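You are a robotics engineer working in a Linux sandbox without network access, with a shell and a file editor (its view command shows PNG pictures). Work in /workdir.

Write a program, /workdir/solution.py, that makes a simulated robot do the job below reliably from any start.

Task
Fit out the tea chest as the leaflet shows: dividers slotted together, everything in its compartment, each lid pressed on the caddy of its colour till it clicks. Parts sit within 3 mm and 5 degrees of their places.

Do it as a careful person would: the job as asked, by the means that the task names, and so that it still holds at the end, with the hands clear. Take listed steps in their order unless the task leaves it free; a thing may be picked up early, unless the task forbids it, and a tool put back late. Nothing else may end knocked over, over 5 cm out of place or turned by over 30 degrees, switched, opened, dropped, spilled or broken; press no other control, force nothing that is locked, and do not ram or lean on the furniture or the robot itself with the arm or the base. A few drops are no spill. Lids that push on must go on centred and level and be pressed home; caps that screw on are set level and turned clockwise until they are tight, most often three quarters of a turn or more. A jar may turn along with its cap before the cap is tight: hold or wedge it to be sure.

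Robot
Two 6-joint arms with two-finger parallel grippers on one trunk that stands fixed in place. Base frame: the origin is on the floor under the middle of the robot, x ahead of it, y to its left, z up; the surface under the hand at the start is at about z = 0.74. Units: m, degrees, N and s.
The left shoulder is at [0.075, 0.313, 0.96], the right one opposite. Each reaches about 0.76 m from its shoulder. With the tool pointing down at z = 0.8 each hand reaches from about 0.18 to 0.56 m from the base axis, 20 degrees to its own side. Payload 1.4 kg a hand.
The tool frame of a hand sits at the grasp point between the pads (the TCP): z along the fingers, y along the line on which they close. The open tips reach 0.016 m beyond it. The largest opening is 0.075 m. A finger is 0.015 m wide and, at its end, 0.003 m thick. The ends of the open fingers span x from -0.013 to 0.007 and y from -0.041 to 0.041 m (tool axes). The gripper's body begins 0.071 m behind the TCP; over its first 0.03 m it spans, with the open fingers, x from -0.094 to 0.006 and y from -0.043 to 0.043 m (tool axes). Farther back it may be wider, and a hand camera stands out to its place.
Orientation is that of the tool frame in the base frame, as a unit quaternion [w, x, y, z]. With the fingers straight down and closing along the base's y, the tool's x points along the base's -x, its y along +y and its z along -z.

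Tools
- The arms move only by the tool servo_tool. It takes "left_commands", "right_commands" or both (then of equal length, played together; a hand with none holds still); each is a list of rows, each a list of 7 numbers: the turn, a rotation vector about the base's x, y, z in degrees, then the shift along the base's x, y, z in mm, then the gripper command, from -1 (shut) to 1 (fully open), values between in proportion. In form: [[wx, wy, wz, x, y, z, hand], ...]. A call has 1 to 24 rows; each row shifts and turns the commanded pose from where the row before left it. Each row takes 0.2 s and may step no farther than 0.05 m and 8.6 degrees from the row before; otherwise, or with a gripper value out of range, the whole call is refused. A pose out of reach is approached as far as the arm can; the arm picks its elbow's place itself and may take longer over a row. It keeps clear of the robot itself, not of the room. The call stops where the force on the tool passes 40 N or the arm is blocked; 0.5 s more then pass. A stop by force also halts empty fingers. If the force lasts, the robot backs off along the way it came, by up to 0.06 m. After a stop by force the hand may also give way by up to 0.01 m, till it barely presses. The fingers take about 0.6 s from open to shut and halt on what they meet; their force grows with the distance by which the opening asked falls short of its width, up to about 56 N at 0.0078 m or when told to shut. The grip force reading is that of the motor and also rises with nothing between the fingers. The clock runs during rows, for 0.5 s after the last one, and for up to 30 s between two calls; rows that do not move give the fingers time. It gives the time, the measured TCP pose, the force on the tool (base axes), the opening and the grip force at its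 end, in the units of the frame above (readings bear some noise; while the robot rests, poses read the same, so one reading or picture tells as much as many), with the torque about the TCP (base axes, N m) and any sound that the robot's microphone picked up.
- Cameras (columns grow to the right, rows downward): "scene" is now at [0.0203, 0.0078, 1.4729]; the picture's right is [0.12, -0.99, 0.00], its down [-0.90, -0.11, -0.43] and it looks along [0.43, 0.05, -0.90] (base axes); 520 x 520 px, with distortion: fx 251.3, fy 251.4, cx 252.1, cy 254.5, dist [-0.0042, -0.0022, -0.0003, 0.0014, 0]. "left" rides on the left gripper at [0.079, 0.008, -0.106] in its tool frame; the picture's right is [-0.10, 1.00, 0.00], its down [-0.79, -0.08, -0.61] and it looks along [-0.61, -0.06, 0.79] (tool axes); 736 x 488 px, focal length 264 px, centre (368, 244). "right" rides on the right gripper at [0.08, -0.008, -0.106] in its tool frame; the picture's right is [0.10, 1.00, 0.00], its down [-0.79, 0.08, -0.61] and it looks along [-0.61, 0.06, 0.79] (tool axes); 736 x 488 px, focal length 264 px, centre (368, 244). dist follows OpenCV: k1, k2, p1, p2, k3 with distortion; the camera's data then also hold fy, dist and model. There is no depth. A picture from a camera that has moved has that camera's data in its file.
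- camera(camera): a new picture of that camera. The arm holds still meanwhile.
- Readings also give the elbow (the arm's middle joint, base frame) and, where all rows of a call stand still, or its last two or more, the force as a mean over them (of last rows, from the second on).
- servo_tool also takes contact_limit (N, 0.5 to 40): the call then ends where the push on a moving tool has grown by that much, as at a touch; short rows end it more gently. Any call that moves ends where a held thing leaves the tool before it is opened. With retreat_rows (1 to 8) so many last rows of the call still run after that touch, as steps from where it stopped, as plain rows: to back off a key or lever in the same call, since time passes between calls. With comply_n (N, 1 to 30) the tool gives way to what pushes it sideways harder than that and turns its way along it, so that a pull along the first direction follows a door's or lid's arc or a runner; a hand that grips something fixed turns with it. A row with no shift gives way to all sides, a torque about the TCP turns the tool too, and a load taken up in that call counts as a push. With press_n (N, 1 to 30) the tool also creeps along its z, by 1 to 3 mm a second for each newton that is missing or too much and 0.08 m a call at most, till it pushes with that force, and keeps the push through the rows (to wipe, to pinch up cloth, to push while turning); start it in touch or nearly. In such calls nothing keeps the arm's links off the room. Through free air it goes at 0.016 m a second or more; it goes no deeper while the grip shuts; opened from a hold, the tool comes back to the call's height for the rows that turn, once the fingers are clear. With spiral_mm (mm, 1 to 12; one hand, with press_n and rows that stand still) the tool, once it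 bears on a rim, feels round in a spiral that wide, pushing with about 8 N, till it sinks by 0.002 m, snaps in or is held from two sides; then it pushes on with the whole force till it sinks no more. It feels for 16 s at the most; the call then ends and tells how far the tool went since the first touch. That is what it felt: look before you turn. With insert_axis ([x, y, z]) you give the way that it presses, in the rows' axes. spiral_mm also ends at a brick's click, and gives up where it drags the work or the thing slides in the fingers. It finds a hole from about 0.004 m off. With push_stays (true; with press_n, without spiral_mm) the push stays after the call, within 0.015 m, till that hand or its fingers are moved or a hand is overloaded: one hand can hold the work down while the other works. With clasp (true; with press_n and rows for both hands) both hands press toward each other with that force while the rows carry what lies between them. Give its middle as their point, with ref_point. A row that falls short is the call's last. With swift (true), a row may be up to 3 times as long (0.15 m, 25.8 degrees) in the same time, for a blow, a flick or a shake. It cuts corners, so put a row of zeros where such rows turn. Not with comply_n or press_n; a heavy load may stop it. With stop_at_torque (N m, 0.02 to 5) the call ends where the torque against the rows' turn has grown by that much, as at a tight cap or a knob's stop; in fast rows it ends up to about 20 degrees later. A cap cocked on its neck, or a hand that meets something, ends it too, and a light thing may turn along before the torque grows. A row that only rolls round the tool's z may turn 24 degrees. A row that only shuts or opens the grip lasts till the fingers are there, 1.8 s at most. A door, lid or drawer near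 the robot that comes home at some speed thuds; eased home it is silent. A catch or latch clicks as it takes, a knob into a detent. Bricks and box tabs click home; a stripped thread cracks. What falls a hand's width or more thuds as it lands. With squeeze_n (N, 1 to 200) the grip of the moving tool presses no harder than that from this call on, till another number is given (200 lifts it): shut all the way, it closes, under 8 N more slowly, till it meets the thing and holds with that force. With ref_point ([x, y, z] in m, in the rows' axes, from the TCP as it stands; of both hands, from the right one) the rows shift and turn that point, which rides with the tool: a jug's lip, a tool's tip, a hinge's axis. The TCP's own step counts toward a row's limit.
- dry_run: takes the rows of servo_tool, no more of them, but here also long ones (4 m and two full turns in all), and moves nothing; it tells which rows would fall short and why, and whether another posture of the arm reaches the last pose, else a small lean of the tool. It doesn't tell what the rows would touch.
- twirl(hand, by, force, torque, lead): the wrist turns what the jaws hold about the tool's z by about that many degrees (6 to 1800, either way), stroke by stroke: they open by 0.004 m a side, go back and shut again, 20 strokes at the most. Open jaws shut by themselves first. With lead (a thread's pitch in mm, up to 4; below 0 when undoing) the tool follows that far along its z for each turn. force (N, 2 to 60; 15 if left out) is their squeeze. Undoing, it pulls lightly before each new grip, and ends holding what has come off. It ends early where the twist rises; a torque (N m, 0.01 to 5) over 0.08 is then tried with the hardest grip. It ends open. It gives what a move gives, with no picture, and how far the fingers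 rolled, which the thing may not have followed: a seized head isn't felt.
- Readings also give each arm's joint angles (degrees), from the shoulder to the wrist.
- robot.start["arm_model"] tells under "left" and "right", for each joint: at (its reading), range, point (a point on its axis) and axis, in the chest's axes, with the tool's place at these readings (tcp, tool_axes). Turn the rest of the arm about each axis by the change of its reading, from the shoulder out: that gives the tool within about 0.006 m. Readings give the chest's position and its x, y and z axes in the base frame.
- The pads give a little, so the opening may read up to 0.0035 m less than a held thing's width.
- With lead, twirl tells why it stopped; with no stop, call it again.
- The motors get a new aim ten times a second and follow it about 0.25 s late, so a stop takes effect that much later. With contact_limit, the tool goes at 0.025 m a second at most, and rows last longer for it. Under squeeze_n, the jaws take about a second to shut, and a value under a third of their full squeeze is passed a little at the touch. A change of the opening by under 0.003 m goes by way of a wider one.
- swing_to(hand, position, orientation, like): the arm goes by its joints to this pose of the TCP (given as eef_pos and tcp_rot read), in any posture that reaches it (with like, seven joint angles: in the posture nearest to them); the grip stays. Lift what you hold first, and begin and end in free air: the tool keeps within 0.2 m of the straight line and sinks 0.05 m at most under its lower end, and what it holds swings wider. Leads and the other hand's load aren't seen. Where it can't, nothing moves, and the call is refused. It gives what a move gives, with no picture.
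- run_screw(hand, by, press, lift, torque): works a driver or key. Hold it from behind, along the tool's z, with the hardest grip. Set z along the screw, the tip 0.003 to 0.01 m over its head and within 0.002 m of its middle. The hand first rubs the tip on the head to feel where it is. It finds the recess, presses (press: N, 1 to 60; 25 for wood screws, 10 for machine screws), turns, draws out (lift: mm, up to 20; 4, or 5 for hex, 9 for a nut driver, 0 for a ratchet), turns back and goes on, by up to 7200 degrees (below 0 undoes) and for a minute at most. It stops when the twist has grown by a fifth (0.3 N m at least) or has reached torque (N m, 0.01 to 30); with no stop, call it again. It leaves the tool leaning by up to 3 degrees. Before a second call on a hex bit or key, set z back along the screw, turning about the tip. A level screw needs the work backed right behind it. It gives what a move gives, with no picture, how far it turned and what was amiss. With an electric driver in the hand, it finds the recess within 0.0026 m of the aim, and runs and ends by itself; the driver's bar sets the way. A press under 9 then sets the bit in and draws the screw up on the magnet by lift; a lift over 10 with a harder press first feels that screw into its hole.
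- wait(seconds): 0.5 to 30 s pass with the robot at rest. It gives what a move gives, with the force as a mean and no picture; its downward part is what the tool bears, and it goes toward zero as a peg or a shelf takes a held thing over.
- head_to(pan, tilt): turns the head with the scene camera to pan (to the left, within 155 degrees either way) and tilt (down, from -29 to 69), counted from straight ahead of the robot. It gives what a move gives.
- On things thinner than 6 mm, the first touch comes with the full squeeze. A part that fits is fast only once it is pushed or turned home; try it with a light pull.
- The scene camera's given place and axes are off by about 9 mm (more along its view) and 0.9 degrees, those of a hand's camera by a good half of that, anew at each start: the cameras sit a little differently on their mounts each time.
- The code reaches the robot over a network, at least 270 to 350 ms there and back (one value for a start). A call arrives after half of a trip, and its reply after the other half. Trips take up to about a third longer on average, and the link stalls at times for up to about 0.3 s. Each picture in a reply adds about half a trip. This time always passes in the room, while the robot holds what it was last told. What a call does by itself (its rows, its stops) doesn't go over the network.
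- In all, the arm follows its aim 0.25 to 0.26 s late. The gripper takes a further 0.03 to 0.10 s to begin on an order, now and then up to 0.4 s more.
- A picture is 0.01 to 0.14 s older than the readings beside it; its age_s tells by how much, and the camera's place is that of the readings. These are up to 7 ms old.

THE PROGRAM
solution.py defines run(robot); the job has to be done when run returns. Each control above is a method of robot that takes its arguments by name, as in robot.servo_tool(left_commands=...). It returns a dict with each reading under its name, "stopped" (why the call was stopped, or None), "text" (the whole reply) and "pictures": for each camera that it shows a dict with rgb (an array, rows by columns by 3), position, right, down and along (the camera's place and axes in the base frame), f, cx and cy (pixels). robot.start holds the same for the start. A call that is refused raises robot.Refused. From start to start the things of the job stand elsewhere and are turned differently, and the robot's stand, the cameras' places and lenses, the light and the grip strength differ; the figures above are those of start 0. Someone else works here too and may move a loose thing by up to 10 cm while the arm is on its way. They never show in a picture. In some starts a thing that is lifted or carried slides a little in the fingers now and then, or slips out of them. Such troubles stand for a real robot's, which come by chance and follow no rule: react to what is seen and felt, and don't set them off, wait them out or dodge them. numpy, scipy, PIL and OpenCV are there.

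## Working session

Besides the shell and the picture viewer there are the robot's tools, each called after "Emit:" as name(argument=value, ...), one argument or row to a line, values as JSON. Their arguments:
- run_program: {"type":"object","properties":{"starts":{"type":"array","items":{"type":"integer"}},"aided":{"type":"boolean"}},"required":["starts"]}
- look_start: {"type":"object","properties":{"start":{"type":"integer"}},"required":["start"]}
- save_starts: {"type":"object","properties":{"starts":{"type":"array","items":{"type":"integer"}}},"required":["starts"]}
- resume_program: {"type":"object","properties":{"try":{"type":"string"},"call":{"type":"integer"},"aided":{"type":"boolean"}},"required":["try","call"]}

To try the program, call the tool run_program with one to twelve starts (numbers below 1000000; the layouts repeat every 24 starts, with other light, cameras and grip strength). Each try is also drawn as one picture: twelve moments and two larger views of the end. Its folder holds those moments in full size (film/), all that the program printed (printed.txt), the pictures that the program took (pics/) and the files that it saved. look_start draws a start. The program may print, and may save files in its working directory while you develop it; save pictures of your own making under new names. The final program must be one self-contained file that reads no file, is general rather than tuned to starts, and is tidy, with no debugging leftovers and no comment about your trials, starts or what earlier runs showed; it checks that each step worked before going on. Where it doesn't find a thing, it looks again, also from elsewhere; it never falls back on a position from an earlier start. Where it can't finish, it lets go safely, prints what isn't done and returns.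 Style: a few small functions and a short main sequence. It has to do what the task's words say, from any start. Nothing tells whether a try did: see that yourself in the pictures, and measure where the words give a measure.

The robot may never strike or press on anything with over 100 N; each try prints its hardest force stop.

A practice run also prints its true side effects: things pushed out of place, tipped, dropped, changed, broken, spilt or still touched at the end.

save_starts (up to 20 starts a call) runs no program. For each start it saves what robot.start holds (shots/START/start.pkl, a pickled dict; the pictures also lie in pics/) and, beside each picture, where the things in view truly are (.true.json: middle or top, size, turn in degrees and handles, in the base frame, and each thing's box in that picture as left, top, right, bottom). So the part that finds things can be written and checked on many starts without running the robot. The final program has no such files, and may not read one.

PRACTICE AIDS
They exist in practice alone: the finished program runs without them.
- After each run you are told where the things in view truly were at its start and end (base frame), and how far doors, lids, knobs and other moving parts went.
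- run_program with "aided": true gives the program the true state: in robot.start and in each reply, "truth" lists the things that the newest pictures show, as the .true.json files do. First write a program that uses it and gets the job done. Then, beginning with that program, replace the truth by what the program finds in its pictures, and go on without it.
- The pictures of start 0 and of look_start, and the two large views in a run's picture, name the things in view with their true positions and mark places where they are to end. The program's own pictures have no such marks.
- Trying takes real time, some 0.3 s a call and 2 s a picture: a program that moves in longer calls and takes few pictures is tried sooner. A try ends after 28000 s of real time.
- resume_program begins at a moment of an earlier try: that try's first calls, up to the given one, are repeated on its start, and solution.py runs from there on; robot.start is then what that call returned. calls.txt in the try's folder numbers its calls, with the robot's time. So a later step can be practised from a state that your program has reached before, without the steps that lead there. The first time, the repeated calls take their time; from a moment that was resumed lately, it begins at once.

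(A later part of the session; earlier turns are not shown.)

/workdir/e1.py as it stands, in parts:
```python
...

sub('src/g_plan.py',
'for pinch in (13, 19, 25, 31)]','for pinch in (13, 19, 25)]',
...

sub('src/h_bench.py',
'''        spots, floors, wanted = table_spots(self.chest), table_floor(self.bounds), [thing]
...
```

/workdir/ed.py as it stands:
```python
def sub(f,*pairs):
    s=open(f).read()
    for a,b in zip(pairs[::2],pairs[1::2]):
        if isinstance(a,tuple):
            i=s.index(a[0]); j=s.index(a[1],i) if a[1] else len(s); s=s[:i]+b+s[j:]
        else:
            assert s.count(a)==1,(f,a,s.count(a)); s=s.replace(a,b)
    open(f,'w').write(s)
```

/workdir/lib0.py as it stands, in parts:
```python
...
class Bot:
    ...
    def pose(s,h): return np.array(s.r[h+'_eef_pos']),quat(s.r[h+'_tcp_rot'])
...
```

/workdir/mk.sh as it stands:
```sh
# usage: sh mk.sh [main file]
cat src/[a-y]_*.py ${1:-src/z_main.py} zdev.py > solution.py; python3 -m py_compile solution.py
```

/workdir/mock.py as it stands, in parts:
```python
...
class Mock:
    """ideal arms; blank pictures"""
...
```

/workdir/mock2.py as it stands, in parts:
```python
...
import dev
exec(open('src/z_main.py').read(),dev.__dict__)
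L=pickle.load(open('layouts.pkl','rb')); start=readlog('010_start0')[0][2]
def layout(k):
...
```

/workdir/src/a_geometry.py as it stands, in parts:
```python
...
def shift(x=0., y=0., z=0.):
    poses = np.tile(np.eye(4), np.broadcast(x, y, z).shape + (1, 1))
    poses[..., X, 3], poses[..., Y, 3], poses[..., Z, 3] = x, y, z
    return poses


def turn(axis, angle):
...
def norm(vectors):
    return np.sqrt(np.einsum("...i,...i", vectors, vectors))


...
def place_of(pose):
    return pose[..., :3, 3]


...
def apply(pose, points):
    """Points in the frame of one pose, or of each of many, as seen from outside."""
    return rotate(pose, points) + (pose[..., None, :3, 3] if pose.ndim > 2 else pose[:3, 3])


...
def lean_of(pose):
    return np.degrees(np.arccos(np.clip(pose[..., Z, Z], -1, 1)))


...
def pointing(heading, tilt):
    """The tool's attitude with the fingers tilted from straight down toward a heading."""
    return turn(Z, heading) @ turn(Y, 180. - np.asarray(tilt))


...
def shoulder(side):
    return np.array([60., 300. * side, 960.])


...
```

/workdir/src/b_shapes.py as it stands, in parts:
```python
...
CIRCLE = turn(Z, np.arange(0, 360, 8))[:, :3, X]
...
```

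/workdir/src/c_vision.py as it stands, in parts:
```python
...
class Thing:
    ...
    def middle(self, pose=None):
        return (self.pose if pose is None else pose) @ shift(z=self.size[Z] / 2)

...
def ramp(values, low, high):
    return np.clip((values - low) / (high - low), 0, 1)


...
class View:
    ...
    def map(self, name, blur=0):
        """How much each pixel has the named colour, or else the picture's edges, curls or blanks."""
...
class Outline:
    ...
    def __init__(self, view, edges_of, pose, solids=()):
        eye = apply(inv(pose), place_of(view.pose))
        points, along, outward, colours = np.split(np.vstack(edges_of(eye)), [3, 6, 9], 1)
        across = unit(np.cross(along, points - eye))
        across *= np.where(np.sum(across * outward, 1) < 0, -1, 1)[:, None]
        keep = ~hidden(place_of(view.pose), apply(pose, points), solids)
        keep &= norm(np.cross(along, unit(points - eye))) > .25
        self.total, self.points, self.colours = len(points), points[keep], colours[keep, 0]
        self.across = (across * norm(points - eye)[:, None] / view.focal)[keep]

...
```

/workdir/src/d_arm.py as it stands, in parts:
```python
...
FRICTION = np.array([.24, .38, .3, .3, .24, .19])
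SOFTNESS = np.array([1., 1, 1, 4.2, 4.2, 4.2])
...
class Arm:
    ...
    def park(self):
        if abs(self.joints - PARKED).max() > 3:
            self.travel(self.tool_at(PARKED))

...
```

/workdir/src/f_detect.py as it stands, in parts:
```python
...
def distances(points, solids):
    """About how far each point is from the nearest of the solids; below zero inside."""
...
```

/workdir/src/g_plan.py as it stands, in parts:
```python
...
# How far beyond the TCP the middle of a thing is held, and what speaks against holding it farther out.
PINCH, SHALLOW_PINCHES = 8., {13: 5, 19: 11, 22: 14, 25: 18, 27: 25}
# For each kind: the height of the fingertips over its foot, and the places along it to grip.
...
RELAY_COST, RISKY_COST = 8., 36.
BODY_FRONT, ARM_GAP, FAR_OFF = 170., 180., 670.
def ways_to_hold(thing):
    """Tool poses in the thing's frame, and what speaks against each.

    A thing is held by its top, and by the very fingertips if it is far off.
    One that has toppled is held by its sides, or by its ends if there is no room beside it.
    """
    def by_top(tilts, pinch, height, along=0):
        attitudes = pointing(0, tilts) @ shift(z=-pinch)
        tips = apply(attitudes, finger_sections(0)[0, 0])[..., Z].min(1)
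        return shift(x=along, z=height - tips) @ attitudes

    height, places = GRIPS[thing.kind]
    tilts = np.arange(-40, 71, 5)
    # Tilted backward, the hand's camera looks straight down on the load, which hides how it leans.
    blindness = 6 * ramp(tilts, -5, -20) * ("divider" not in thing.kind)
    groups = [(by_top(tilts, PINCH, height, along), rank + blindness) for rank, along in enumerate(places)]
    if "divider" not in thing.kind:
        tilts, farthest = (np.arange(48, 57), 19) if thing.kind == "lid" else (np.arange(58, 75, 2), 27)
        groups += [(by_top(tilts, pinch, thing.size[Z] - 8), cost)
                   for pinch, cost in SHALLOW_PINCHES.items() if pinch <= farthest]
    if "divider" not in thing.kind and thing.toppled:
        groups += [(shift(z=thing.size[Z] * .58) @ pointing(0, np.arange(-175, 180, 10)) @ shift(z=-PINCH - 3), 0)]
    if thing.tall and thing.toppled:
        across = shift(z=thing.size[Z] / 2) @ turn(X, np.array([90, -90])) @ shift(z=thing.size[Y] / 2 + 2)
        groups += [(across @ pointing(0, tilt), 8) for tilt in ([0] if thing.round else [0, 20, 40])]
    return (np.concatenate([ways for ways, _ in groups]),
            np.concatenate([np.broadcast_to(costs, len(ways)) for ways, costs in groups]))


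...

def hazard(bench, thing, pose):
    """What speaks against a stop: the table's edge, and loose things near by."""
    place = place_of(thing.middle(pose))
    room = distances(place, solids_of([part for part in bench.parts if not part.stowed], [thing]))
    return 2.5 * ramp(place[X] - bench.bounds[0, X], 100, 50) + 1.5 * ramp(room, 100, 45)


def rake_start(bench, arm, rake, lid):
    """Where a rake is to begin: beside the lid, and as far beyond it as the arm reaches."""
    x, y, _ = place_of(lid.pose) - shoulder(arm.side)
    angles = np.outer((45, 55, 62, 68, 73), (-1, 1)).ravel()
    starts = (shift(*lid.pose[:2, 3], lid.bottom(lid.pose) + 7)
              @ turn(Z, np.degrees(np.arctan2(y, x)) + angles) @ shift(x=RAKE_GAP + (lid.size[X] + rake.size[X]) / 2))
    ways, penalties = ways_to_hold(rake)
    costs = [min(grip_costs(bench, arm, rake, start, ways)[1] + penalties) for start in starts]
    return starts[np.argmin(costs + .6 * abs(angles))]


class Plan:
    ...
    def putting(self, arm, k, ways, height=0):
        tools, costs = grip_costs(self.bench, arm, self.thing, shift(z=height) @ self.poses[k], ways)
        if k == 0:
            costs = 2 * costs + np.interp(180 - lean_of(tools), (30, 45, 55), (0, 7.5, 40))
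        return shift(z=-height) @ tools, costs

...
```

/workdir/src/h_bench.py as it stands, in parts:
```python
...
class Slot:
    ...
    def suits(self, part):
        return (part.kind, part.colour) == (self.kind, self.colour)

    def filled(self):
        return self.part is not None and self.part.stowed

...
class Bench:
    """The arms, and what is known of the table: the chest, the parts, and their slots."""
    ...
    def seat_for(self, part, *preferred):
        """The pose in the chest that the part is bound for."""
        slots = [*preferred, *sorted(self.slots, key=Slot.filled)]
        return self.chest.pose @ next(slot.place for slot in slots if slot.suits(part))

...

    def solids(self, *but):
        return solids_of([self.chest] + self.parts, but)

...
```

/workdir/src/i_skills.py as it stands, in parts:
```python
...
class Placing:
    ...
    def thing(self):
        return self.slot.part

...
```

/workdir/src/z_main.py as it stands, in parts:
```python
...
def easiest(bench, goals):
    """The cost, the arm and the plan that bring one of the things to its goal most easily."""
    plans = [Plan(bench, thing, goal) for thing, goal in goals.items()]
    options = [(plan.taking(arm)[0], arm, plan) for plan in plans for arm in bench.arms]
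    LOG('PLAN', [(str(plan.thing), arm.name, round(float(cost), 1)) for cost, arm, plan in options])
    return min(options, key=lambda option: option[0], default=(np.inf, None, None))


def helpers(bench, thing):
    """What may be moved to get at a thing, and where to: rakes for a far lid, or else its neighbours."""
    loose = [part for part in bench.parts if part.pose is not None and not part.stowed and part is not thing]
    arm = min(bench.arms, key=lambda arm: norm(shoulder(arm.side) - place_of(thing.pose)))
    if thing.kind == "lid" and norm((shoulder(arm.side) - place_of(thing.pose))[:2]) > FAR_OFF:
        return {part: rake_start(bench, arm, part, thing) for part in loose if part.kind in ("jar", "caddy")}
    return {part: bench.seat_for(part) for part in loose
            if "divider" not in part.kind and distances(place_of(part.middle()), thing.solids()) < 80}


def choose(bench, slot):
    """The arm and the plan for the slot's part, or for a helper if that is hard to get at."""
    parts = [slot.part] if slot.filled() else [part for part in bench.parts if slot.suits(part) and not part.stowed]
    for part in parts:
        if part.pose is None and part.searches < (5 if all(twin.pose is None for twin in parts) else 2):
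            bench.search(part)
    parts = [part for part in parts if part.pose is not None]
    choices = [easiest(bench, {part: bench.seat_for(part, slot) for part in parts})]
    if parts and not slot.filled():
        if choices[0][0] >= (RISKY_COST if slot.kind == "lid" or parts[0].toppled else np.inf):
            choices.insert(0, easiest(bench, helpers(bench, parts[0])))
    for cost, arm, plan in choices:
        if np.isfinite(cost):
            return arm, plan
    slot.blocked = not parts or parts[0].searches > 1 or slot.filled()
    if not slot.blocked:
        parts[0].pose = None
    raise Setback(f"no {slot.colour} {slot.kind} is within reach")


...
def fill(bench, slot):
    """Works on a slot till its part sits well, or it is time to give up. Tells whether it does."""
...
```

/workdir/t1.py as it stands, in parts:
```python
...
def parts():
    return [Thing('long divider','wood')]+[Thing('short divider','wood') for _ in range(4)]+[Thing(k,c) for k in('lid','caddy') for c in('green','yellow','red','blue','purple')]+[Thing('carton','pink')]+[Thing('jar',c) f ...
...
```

View /workdir/v/a.png

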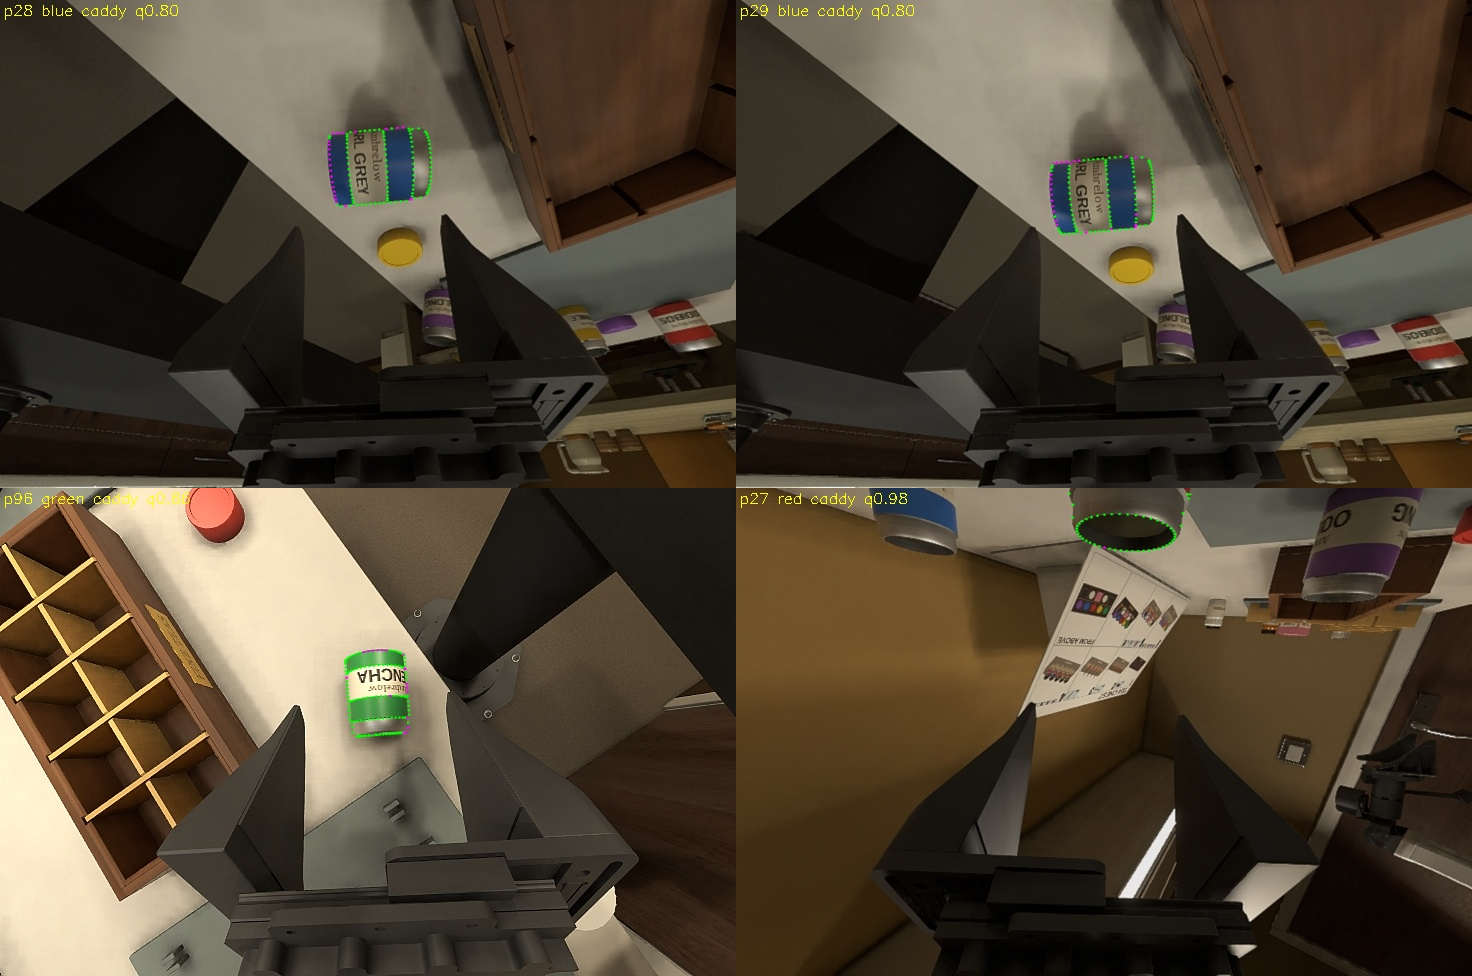

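```bash
cd /workdir; cat > /tmp/e.py <<'E'
from ed import sub
sub('src/c_vision.py','''        points, along, outward, colours = np.split(np.vstack(edges_of(eye)), [3, 6, 9], 1)
''','''        points, along, outward, colours = np.split(np.vstack([np.empty((0, 10)), *edges_of(eye)]), [3, 6, 9], 1)
''')
sub('src/g_plan.py',', 22: 14, 25: 18, 27: 25}',', 22: 16}','2), 27)','2), 22)',
'(across @ pointing(0, tilt), 8)','(across @ pointing(0, tilt), 2)',
'(0, 7.5, 40))','(0, 7.5, 40), right=np.inf)',
('def hazard','def rake_start'),'''def hazard(bench, thing, pose):
    """What speaks against a stop: the table's edge, and loose things near by, above all toppled ones."""
    place = place_of(thing.middle(pose))
    crowding = [(8 if part.toppled else 1.5) * ramp(distances(place, part.solids()), 110, 45)
                for part in bench.loose_parts(thing)]
    return 2.5 * ramp(place[X] - bench.bounds[0, X], 100, 50) + max(crowding, default=0)


''')
sub('src/h_bench.py','''    def solids(self, *but):''','''    def loose_parts(self, *but):
        return [part for part in self.parts if part.pose is not None and not part.stowed and part not in but]

    def solids(self, *but):''')
sub('src/z_main.py',('def helpers','def choose'),'''def helpers(bench, thing, cost):
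    """Things to move first if one is hard to get at, with their goals: rakes for a far lid, then neighbours."""
    loose = bench.loose_parts(thing)
    arm = min(bench.arms, key=lambda arm: norm(shoulder(arm.side) - place_of(thing.pose)))
    if thing.kind == "lid" and cost > RISKY_COST and norm((shoulder(arm.side) - place_of(thing.pose))[:2]) > FAR_OFF:
        yield {part: rake_start(bench, arm, part, thing) for part in loose if part.kind in ("jar", "caddy")}
    gaps = {part: distances(place_of(part.middle()), thing.solids()) for part in loose if "divider" not in part.kind}
    for part in sorted(gaps, key=gaps.get):
        if np.isinf(cost) and gaps[part] < 80:
            yield {part: bench.seat_for(part)}


''',
('''    choices = [easiest''','''    slot.blocked = not parts'''),'''    direct = easiest(bench, {part: bench.seat_for(part, slot) for part in parts})
    detours = helpers(bench, parts[0], direct[0]) if parts and not slot.filled() else []
    for cost, arm, plan in itertools.chain((easiest(bench, goals) for goals in detours), [direct]):
        if np.isfinite(cost):
            return arm, plan
''')
E
python3 /tmp/e.py; cat > mk3.py <<'E'
# mock: a toppled caddy at random places
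import sys; ks=sys.argv[1:]; sys.argv=sys.argv[:1]
from mock2 import *
import mock2
for k in map(int,ks):
    rg=np.random.default_rng(k)
    R=Mock(start); dev.Fit=FakeFit; dev.FRICTION[:]=0; dev.SOFTNESS[:]=0; b=dev.Bench(R); b.parts=layout(k%24)
    ld=b.part('long divider','wood'); b.chest=Thing('chest','brown',shift(ld.pose[0,3]+25.5,ld.pose[1,3]-213,740)); c=place_of(b.chest.pose)
    b.bounds=c+np.array([[-232,-600,0],[485,600,1000]])
    for a in b.arms: a.white=np.ones(3); a.park()
    for s in b.slots[:5]:
        p=next(p for p in b.parts if s.suits(p) and not p.stowed); p.stowed=True; p.pose=b.chest.pose@s.place; s.part=p
    th=[p for p in b.parts if p.kind=='caddy'][k%4]
    p=(c+[-135,rg.uniform(-130,130),0] if k%2 else place_of(th.pose))*[1,1,0]+[0,0,763]; h=rg.uniform(0,360) if k%2==0 else rg.uniform(-50,50)+180*(k%4==1); d=turn(Z,h)[:3,0]*(-1 if k%4==1 else 1)
    for i in range(150):
        th.pose=shift(*p+d*i)@turn(Z,h)@turn(X,90)@shift(z=-30)
        pts=np.vstack([apply(th.pose,CIRCLE*23+[0,0,z]) for z in (0,20,40,60)])
        if distances(pts,b.solids(th)).min()<1 or not b.bounds[0,0]+10<th.middle()[0,3]<760: break
    ev=[]; cur=[0]; R.width=lambda n:cur[0]-1
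    _pa=dev.pinched_axis
    def take(bench,arm,plan):
        def pa(pose,t):
            a=_pa(pose,t)
            if t.ndim==2: cur[0]=plan.thing.size[a]
            return a
        dev.pinched_axis=pa; _take(bench,arm,plan); dev.pinched_axis=_pa; ev.append('%s:%s%d w%d'%(str(plan.thing)[:2]+plan.thing.kind[:2],arm.name[0],180-lean_of(arm.tool),cur[0]))
    _take=dev.take; dev.take=take; at=th.pose
    def search(t): t.pose=at; t.searches+=1
    b.search=search
    ok=dev.fill(b,next(s for s in b.slots if s.suits(th))); dev.take=_take
    print(k,ok,(place_of(th.middle(at))-c*[0,0,1]).round(),'chest',c[:2].round(),'h',round(h),i,*ev,flush=True)
E
(timeout 550 python3 mk3.py $(seq 0 17) > /tmp/m1.txt 2>&1 &); timeout 550 python3 mk3.py $(seq 18 35); sleep 10; cat /tmp/m1.txt
```

```text
18 True [ 581. -508.   23.] chest [514. -67.] h 144 89 reca:r34 w46 reca:r19 w46
19 True [ 461. -108.   23.] chest [ 564. -117.] h 43 44 blca:r20 w46 blca:r45 w46
20 True [ 357. -307.   23.] chest [564. -17.] h 101 49 grca:r26 w46 grca:l29 w46
21 True [420. 114.  23.] chest [514.  33.] h 191 42 yeca:l19 w60 yeca:l45 w46
22 True [ 466. -305.   23.] chest [514. 133.] h 132 97 reca:r39 w46 reca:l44 w46 reca:l14 w46
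23 True [418.  -7.  23.] chest [514. -67.] h 14 41 blca:l19 w60 blca:r44 w46 blca:r14 w46
24 True [ 550. -375.   23.] chest [514.  33.] h 119 100 grca:r20 w46 grca:l44 w46 grca:l19 w46
25 True [ 410. -193.   23.] chest [514. -67.] h 130 49 yeca:r24 w46 yeca:r45 w46
26 True [ 447. -620.   23.] chest [ 514. -117.] h 177 149 reca:r44 w46 reca:r14 w46
27 True [416.  72.  23.] chest [514.  33.] h -19 40 blca:l39 w46 blca:r24 w46
28 True [ 760. -317.   23.] chest [514. -67.] h 307 116 grca:r57 w46 grca:l24 w46
29 True [424.  17.  23.] chest [514. 133.] h 181 46 yeca:l9 w60 yeca:l45 w46
30 True [ 601. -437.   23.] chest [ 564. -117.] h 85 106 puca:r24 w46 reca:r24 w46 reca:r45 w46
31 True [411. -42.  23.] chest [ 514. -117.] h -43 44 blca:r44 w46 blca:r14 w46
32 True [ 585. -365.   23.] chest [ 514. -117.] h 58 149 grca:r17 w46 grca:r45 w46
33 True [421.  23.  23.] chest [514.  33.] h 187 43 yeca:l9 w60 yeca:l45 w46
34 True [ 609. -457.   23.] chest [514.  33.] h 1 118 reca:r29 w60 reca:l45 w46
35 True [423. -12.  23.] chest [514.  33.] h -4 45 blca:l9 w60 blca:l45 w46
0 True [ 501. -576.   23.] chest [514.  33.] h 229 149 grca:r44 w46 grca:l19 w46
1 True [410. -32.  23.] chest [514. -67.] h 225 45 yeca:r45 w46
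2 True [ 587. -506.   23.] chest [ 514. -117.] h 94 122 reca:r26 w46 reca:r45 w46
3 True [414. -92.  23.] chest [514.  33.] h -26 40 blca:r24 w46 blca:l45 w46
4 True [ 760. -250.   23.] chest [514. -67.] h 340 74 grca:r59 w60 grca:r44 w46 grca:l24 w46
5 True [378. 212.  23.] chest [514. 133.] h 211 0 yeca:l44 w46 yeca:l9 w46
6 True [ 548. -554.   23.] chest [ 564. -117.] h 194 45 reca:r45 w46 reca:r24 w46
7 True [411. -58.  23.] chest [ 514. -117.] h 40 42 blca:l31 w46 blca:r44 w46
8 True [ 455. -396.   23.] chest [ 514. -117.] h 118 107 grca:r24 w46 grca:r45 w46
9 True [416. 115.  23.] chest [514.  33.] h 159 40 yeca:l19 w60 yeca:l45 w46
10 True [ 606. -493.   23.] chest [514.  33.] h 344 120 reca:r20 w46 reca:l44 w46
11 True [424. -64.  23.] chest [514.  33.] h 0 46 blca:l19 w60 blca:l45 w46
Setback: no green caddy is within reach.
Setback: no green caddy is within reach.
Setback: no green caddy is within reach.
12 False [ 669. -309.   23.] chest [514. -67.] h 90 149 blca:r19 w46
13 True [412.  52.  23.] chest [514. -67.] h 216 41 yeca:l54 w46 yeca:r24 w46
Setback: no red caddy is within reach.
Setback: no red caddy is within reach.
Setback: no red caddy is within reach.
14 False [ 733. -545.   23.] chest [514.  33.] h 299 149 grli:r29 w48
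15 True [413. -46.  23.] chest [ 514. -117.] h 32 40 blca:r30 w46 blca:r45 w46
16 True [ 464. -343.   23.] chest [514.  33.] h 204 149 grca:r44 w46 grca:l19 w46
17 True [413.  -0.  23.] chest [514. -67.] h 146 41 yeca:r30 w46 yeca:r45 w46
```

```bash
cd /workdir; sed -i 's/gaps\[part\] < 80/gaps[part] < 140/' src/z_main.py; (timeout 550 python3 mk3.py $(seq 36 2 90) > /tmp/m1.txt 2>&1 &); timeout 550 python3 mk3.py 12 14 $(seq 92 2 140) | grep -v Setback | awk 'NF>17 || /False/'; sleep 10; cat /tmp/m1.txt | grep -v Setback | awk 'NF>17 || /False/'
```

```text
12 True [ 669. -309.   23.] chest [514. -67.] h 90 149 blca:r19 w46 reca:r64 w46 puca:r19 w46 grca:r34 w46 grca:r45 w46
14 False [ 733. -545.   23.] chest [514.  33.] h 299 149 grli:r29 w48
94 True [ 541. -228.   23.] chest [514. 133.] h 86 149 reca:r11 w46 reca:l44 w46 reca:l14 w46
98 False [ 736. -680.   23.] chest [ 514. -117.] h 340 149 puca:r49 w46
102 True [ 672. -417.   23.] chest [ 564. -117.] h 58 149 reca:r48 w46 reca:l44 w46 reca:r24 w46
108 False [ 760. -573.   23.] chest [514. -67.] h 308 146 reca:r64 w46 puli:r34 w48 yeca:r29 w46
112 True [ 711. -182.   23.] chest [514.  33.] h 42 149 blca:r24 w46 grca:r49 w60 grca:l26 w46 grca:l19 w46
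122 False [ 664. -761.   23.] chest [ 514. -117.] h 297 149
126 True [ 741. -537.   23.] chest [ 564. -117.] h 2 149 grca:r54 w46 reca:r59 w60 reca:r45 w46
132 True [ 761. -345.   23.] chest [514. -67.] h 51 145 grca:r57 w46 grca:l44 w46 grca:l24 w46
136 True [ 704. -175.   23.] chest [514.  33.] h 46 149 blca:r24 w46 grca:r49 w60 grca:l26 w46 grca:l19 w46
36 True [ 733. -323.   23.] chest [514. -67.] h 65 149 reca:r64 w46 blca:r19 w46 grca:r48 w46 grca:r45 w46
40 True [ 590. -361.   23.] chest [514.  33.] h 263 80 reca:r29 w46 grca:r54 w46 grca:l19 w46
42 False [ 675. -708.   23.] chest [514. -67.] h 279 149
44 True [ 473. -251.   23.] chest [564. -17.] h 44 149 grca:r4 w46 grca:l44 w46 grca:l29 w46
48 True [ 587. -453.   23.] chest [514.  33.] h 140 15 grca:r20 w46 grca:l44 w46 grca:l19 w46
52 True [ 639. -271.   23.] chest [514. -67.] h 222 70 grca:r29 w60 grca:r40 w46 grca:l24 w46
60 True [ 612. -343.   23.] chest [514. -67.] h 117 129 grca:r29 w60 grca:r40 w46 grca:l24 w46
64 True [ 640. -297.   23.] chest [514.  33.] h 340 43 grca:r24 w46 grca:l36 w46 grca:l19 w46
66 False [ 760. -617.   23.] chest [514. -67.] h 333 121 blca:r39 w46
70 True [ 452. -303.   23.] chest [514. 133.] h 137 108 reca:r31 w46 reca:l44 w46 reca:l14 w46
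74 False [ 713. -720.   23.] chest [ 514. -117.] h 322 149 puca:r49 w46
88 True [ 610. -247.   23.] chest [514.  33.] h 74 36 grca:r29 w60 grca:r44 w46 grca:l19 w46
```

```bash
cd /workdir; sh mk.sh; timeout 300 python3 mock2.py 22 | cut -c1-600; df -h . | tail -1
```

```text
Setback: no blue lid is within reach.
22 [514. 133.] wolo:l9(46@-1)>9(29) wosh:l9(54)>9(32) wosh:l9(56)>9(38) wosh:l4(47)>4(34) wosh:l4(42)>4(37) grca:r44(29)>44(56),l19(60)>19(51) yeca:r9(45)>9(33),l9(49)>9(27) reca:r9(35)>9(33),l14(57)>14(34) blca:r34(51)>34(24) puca:r29(51)>29(31) grcl:l34(11)>34(69) yecl:l34(17)>34(62) recl:l19(37)>19(39) **blli: pucl:r29(22)>29(30) pica:l39(24)>39(57) amja:l14(46)>14(35) whja:l19(44)>19(49) whja:l59(24)>59(29),l9(43)>9(36) amja:l19(35)>19(54) calls 272 pics 146 rows 2063 cpu 8
/dev/vda        252G  3.6G   78G   5% /
```

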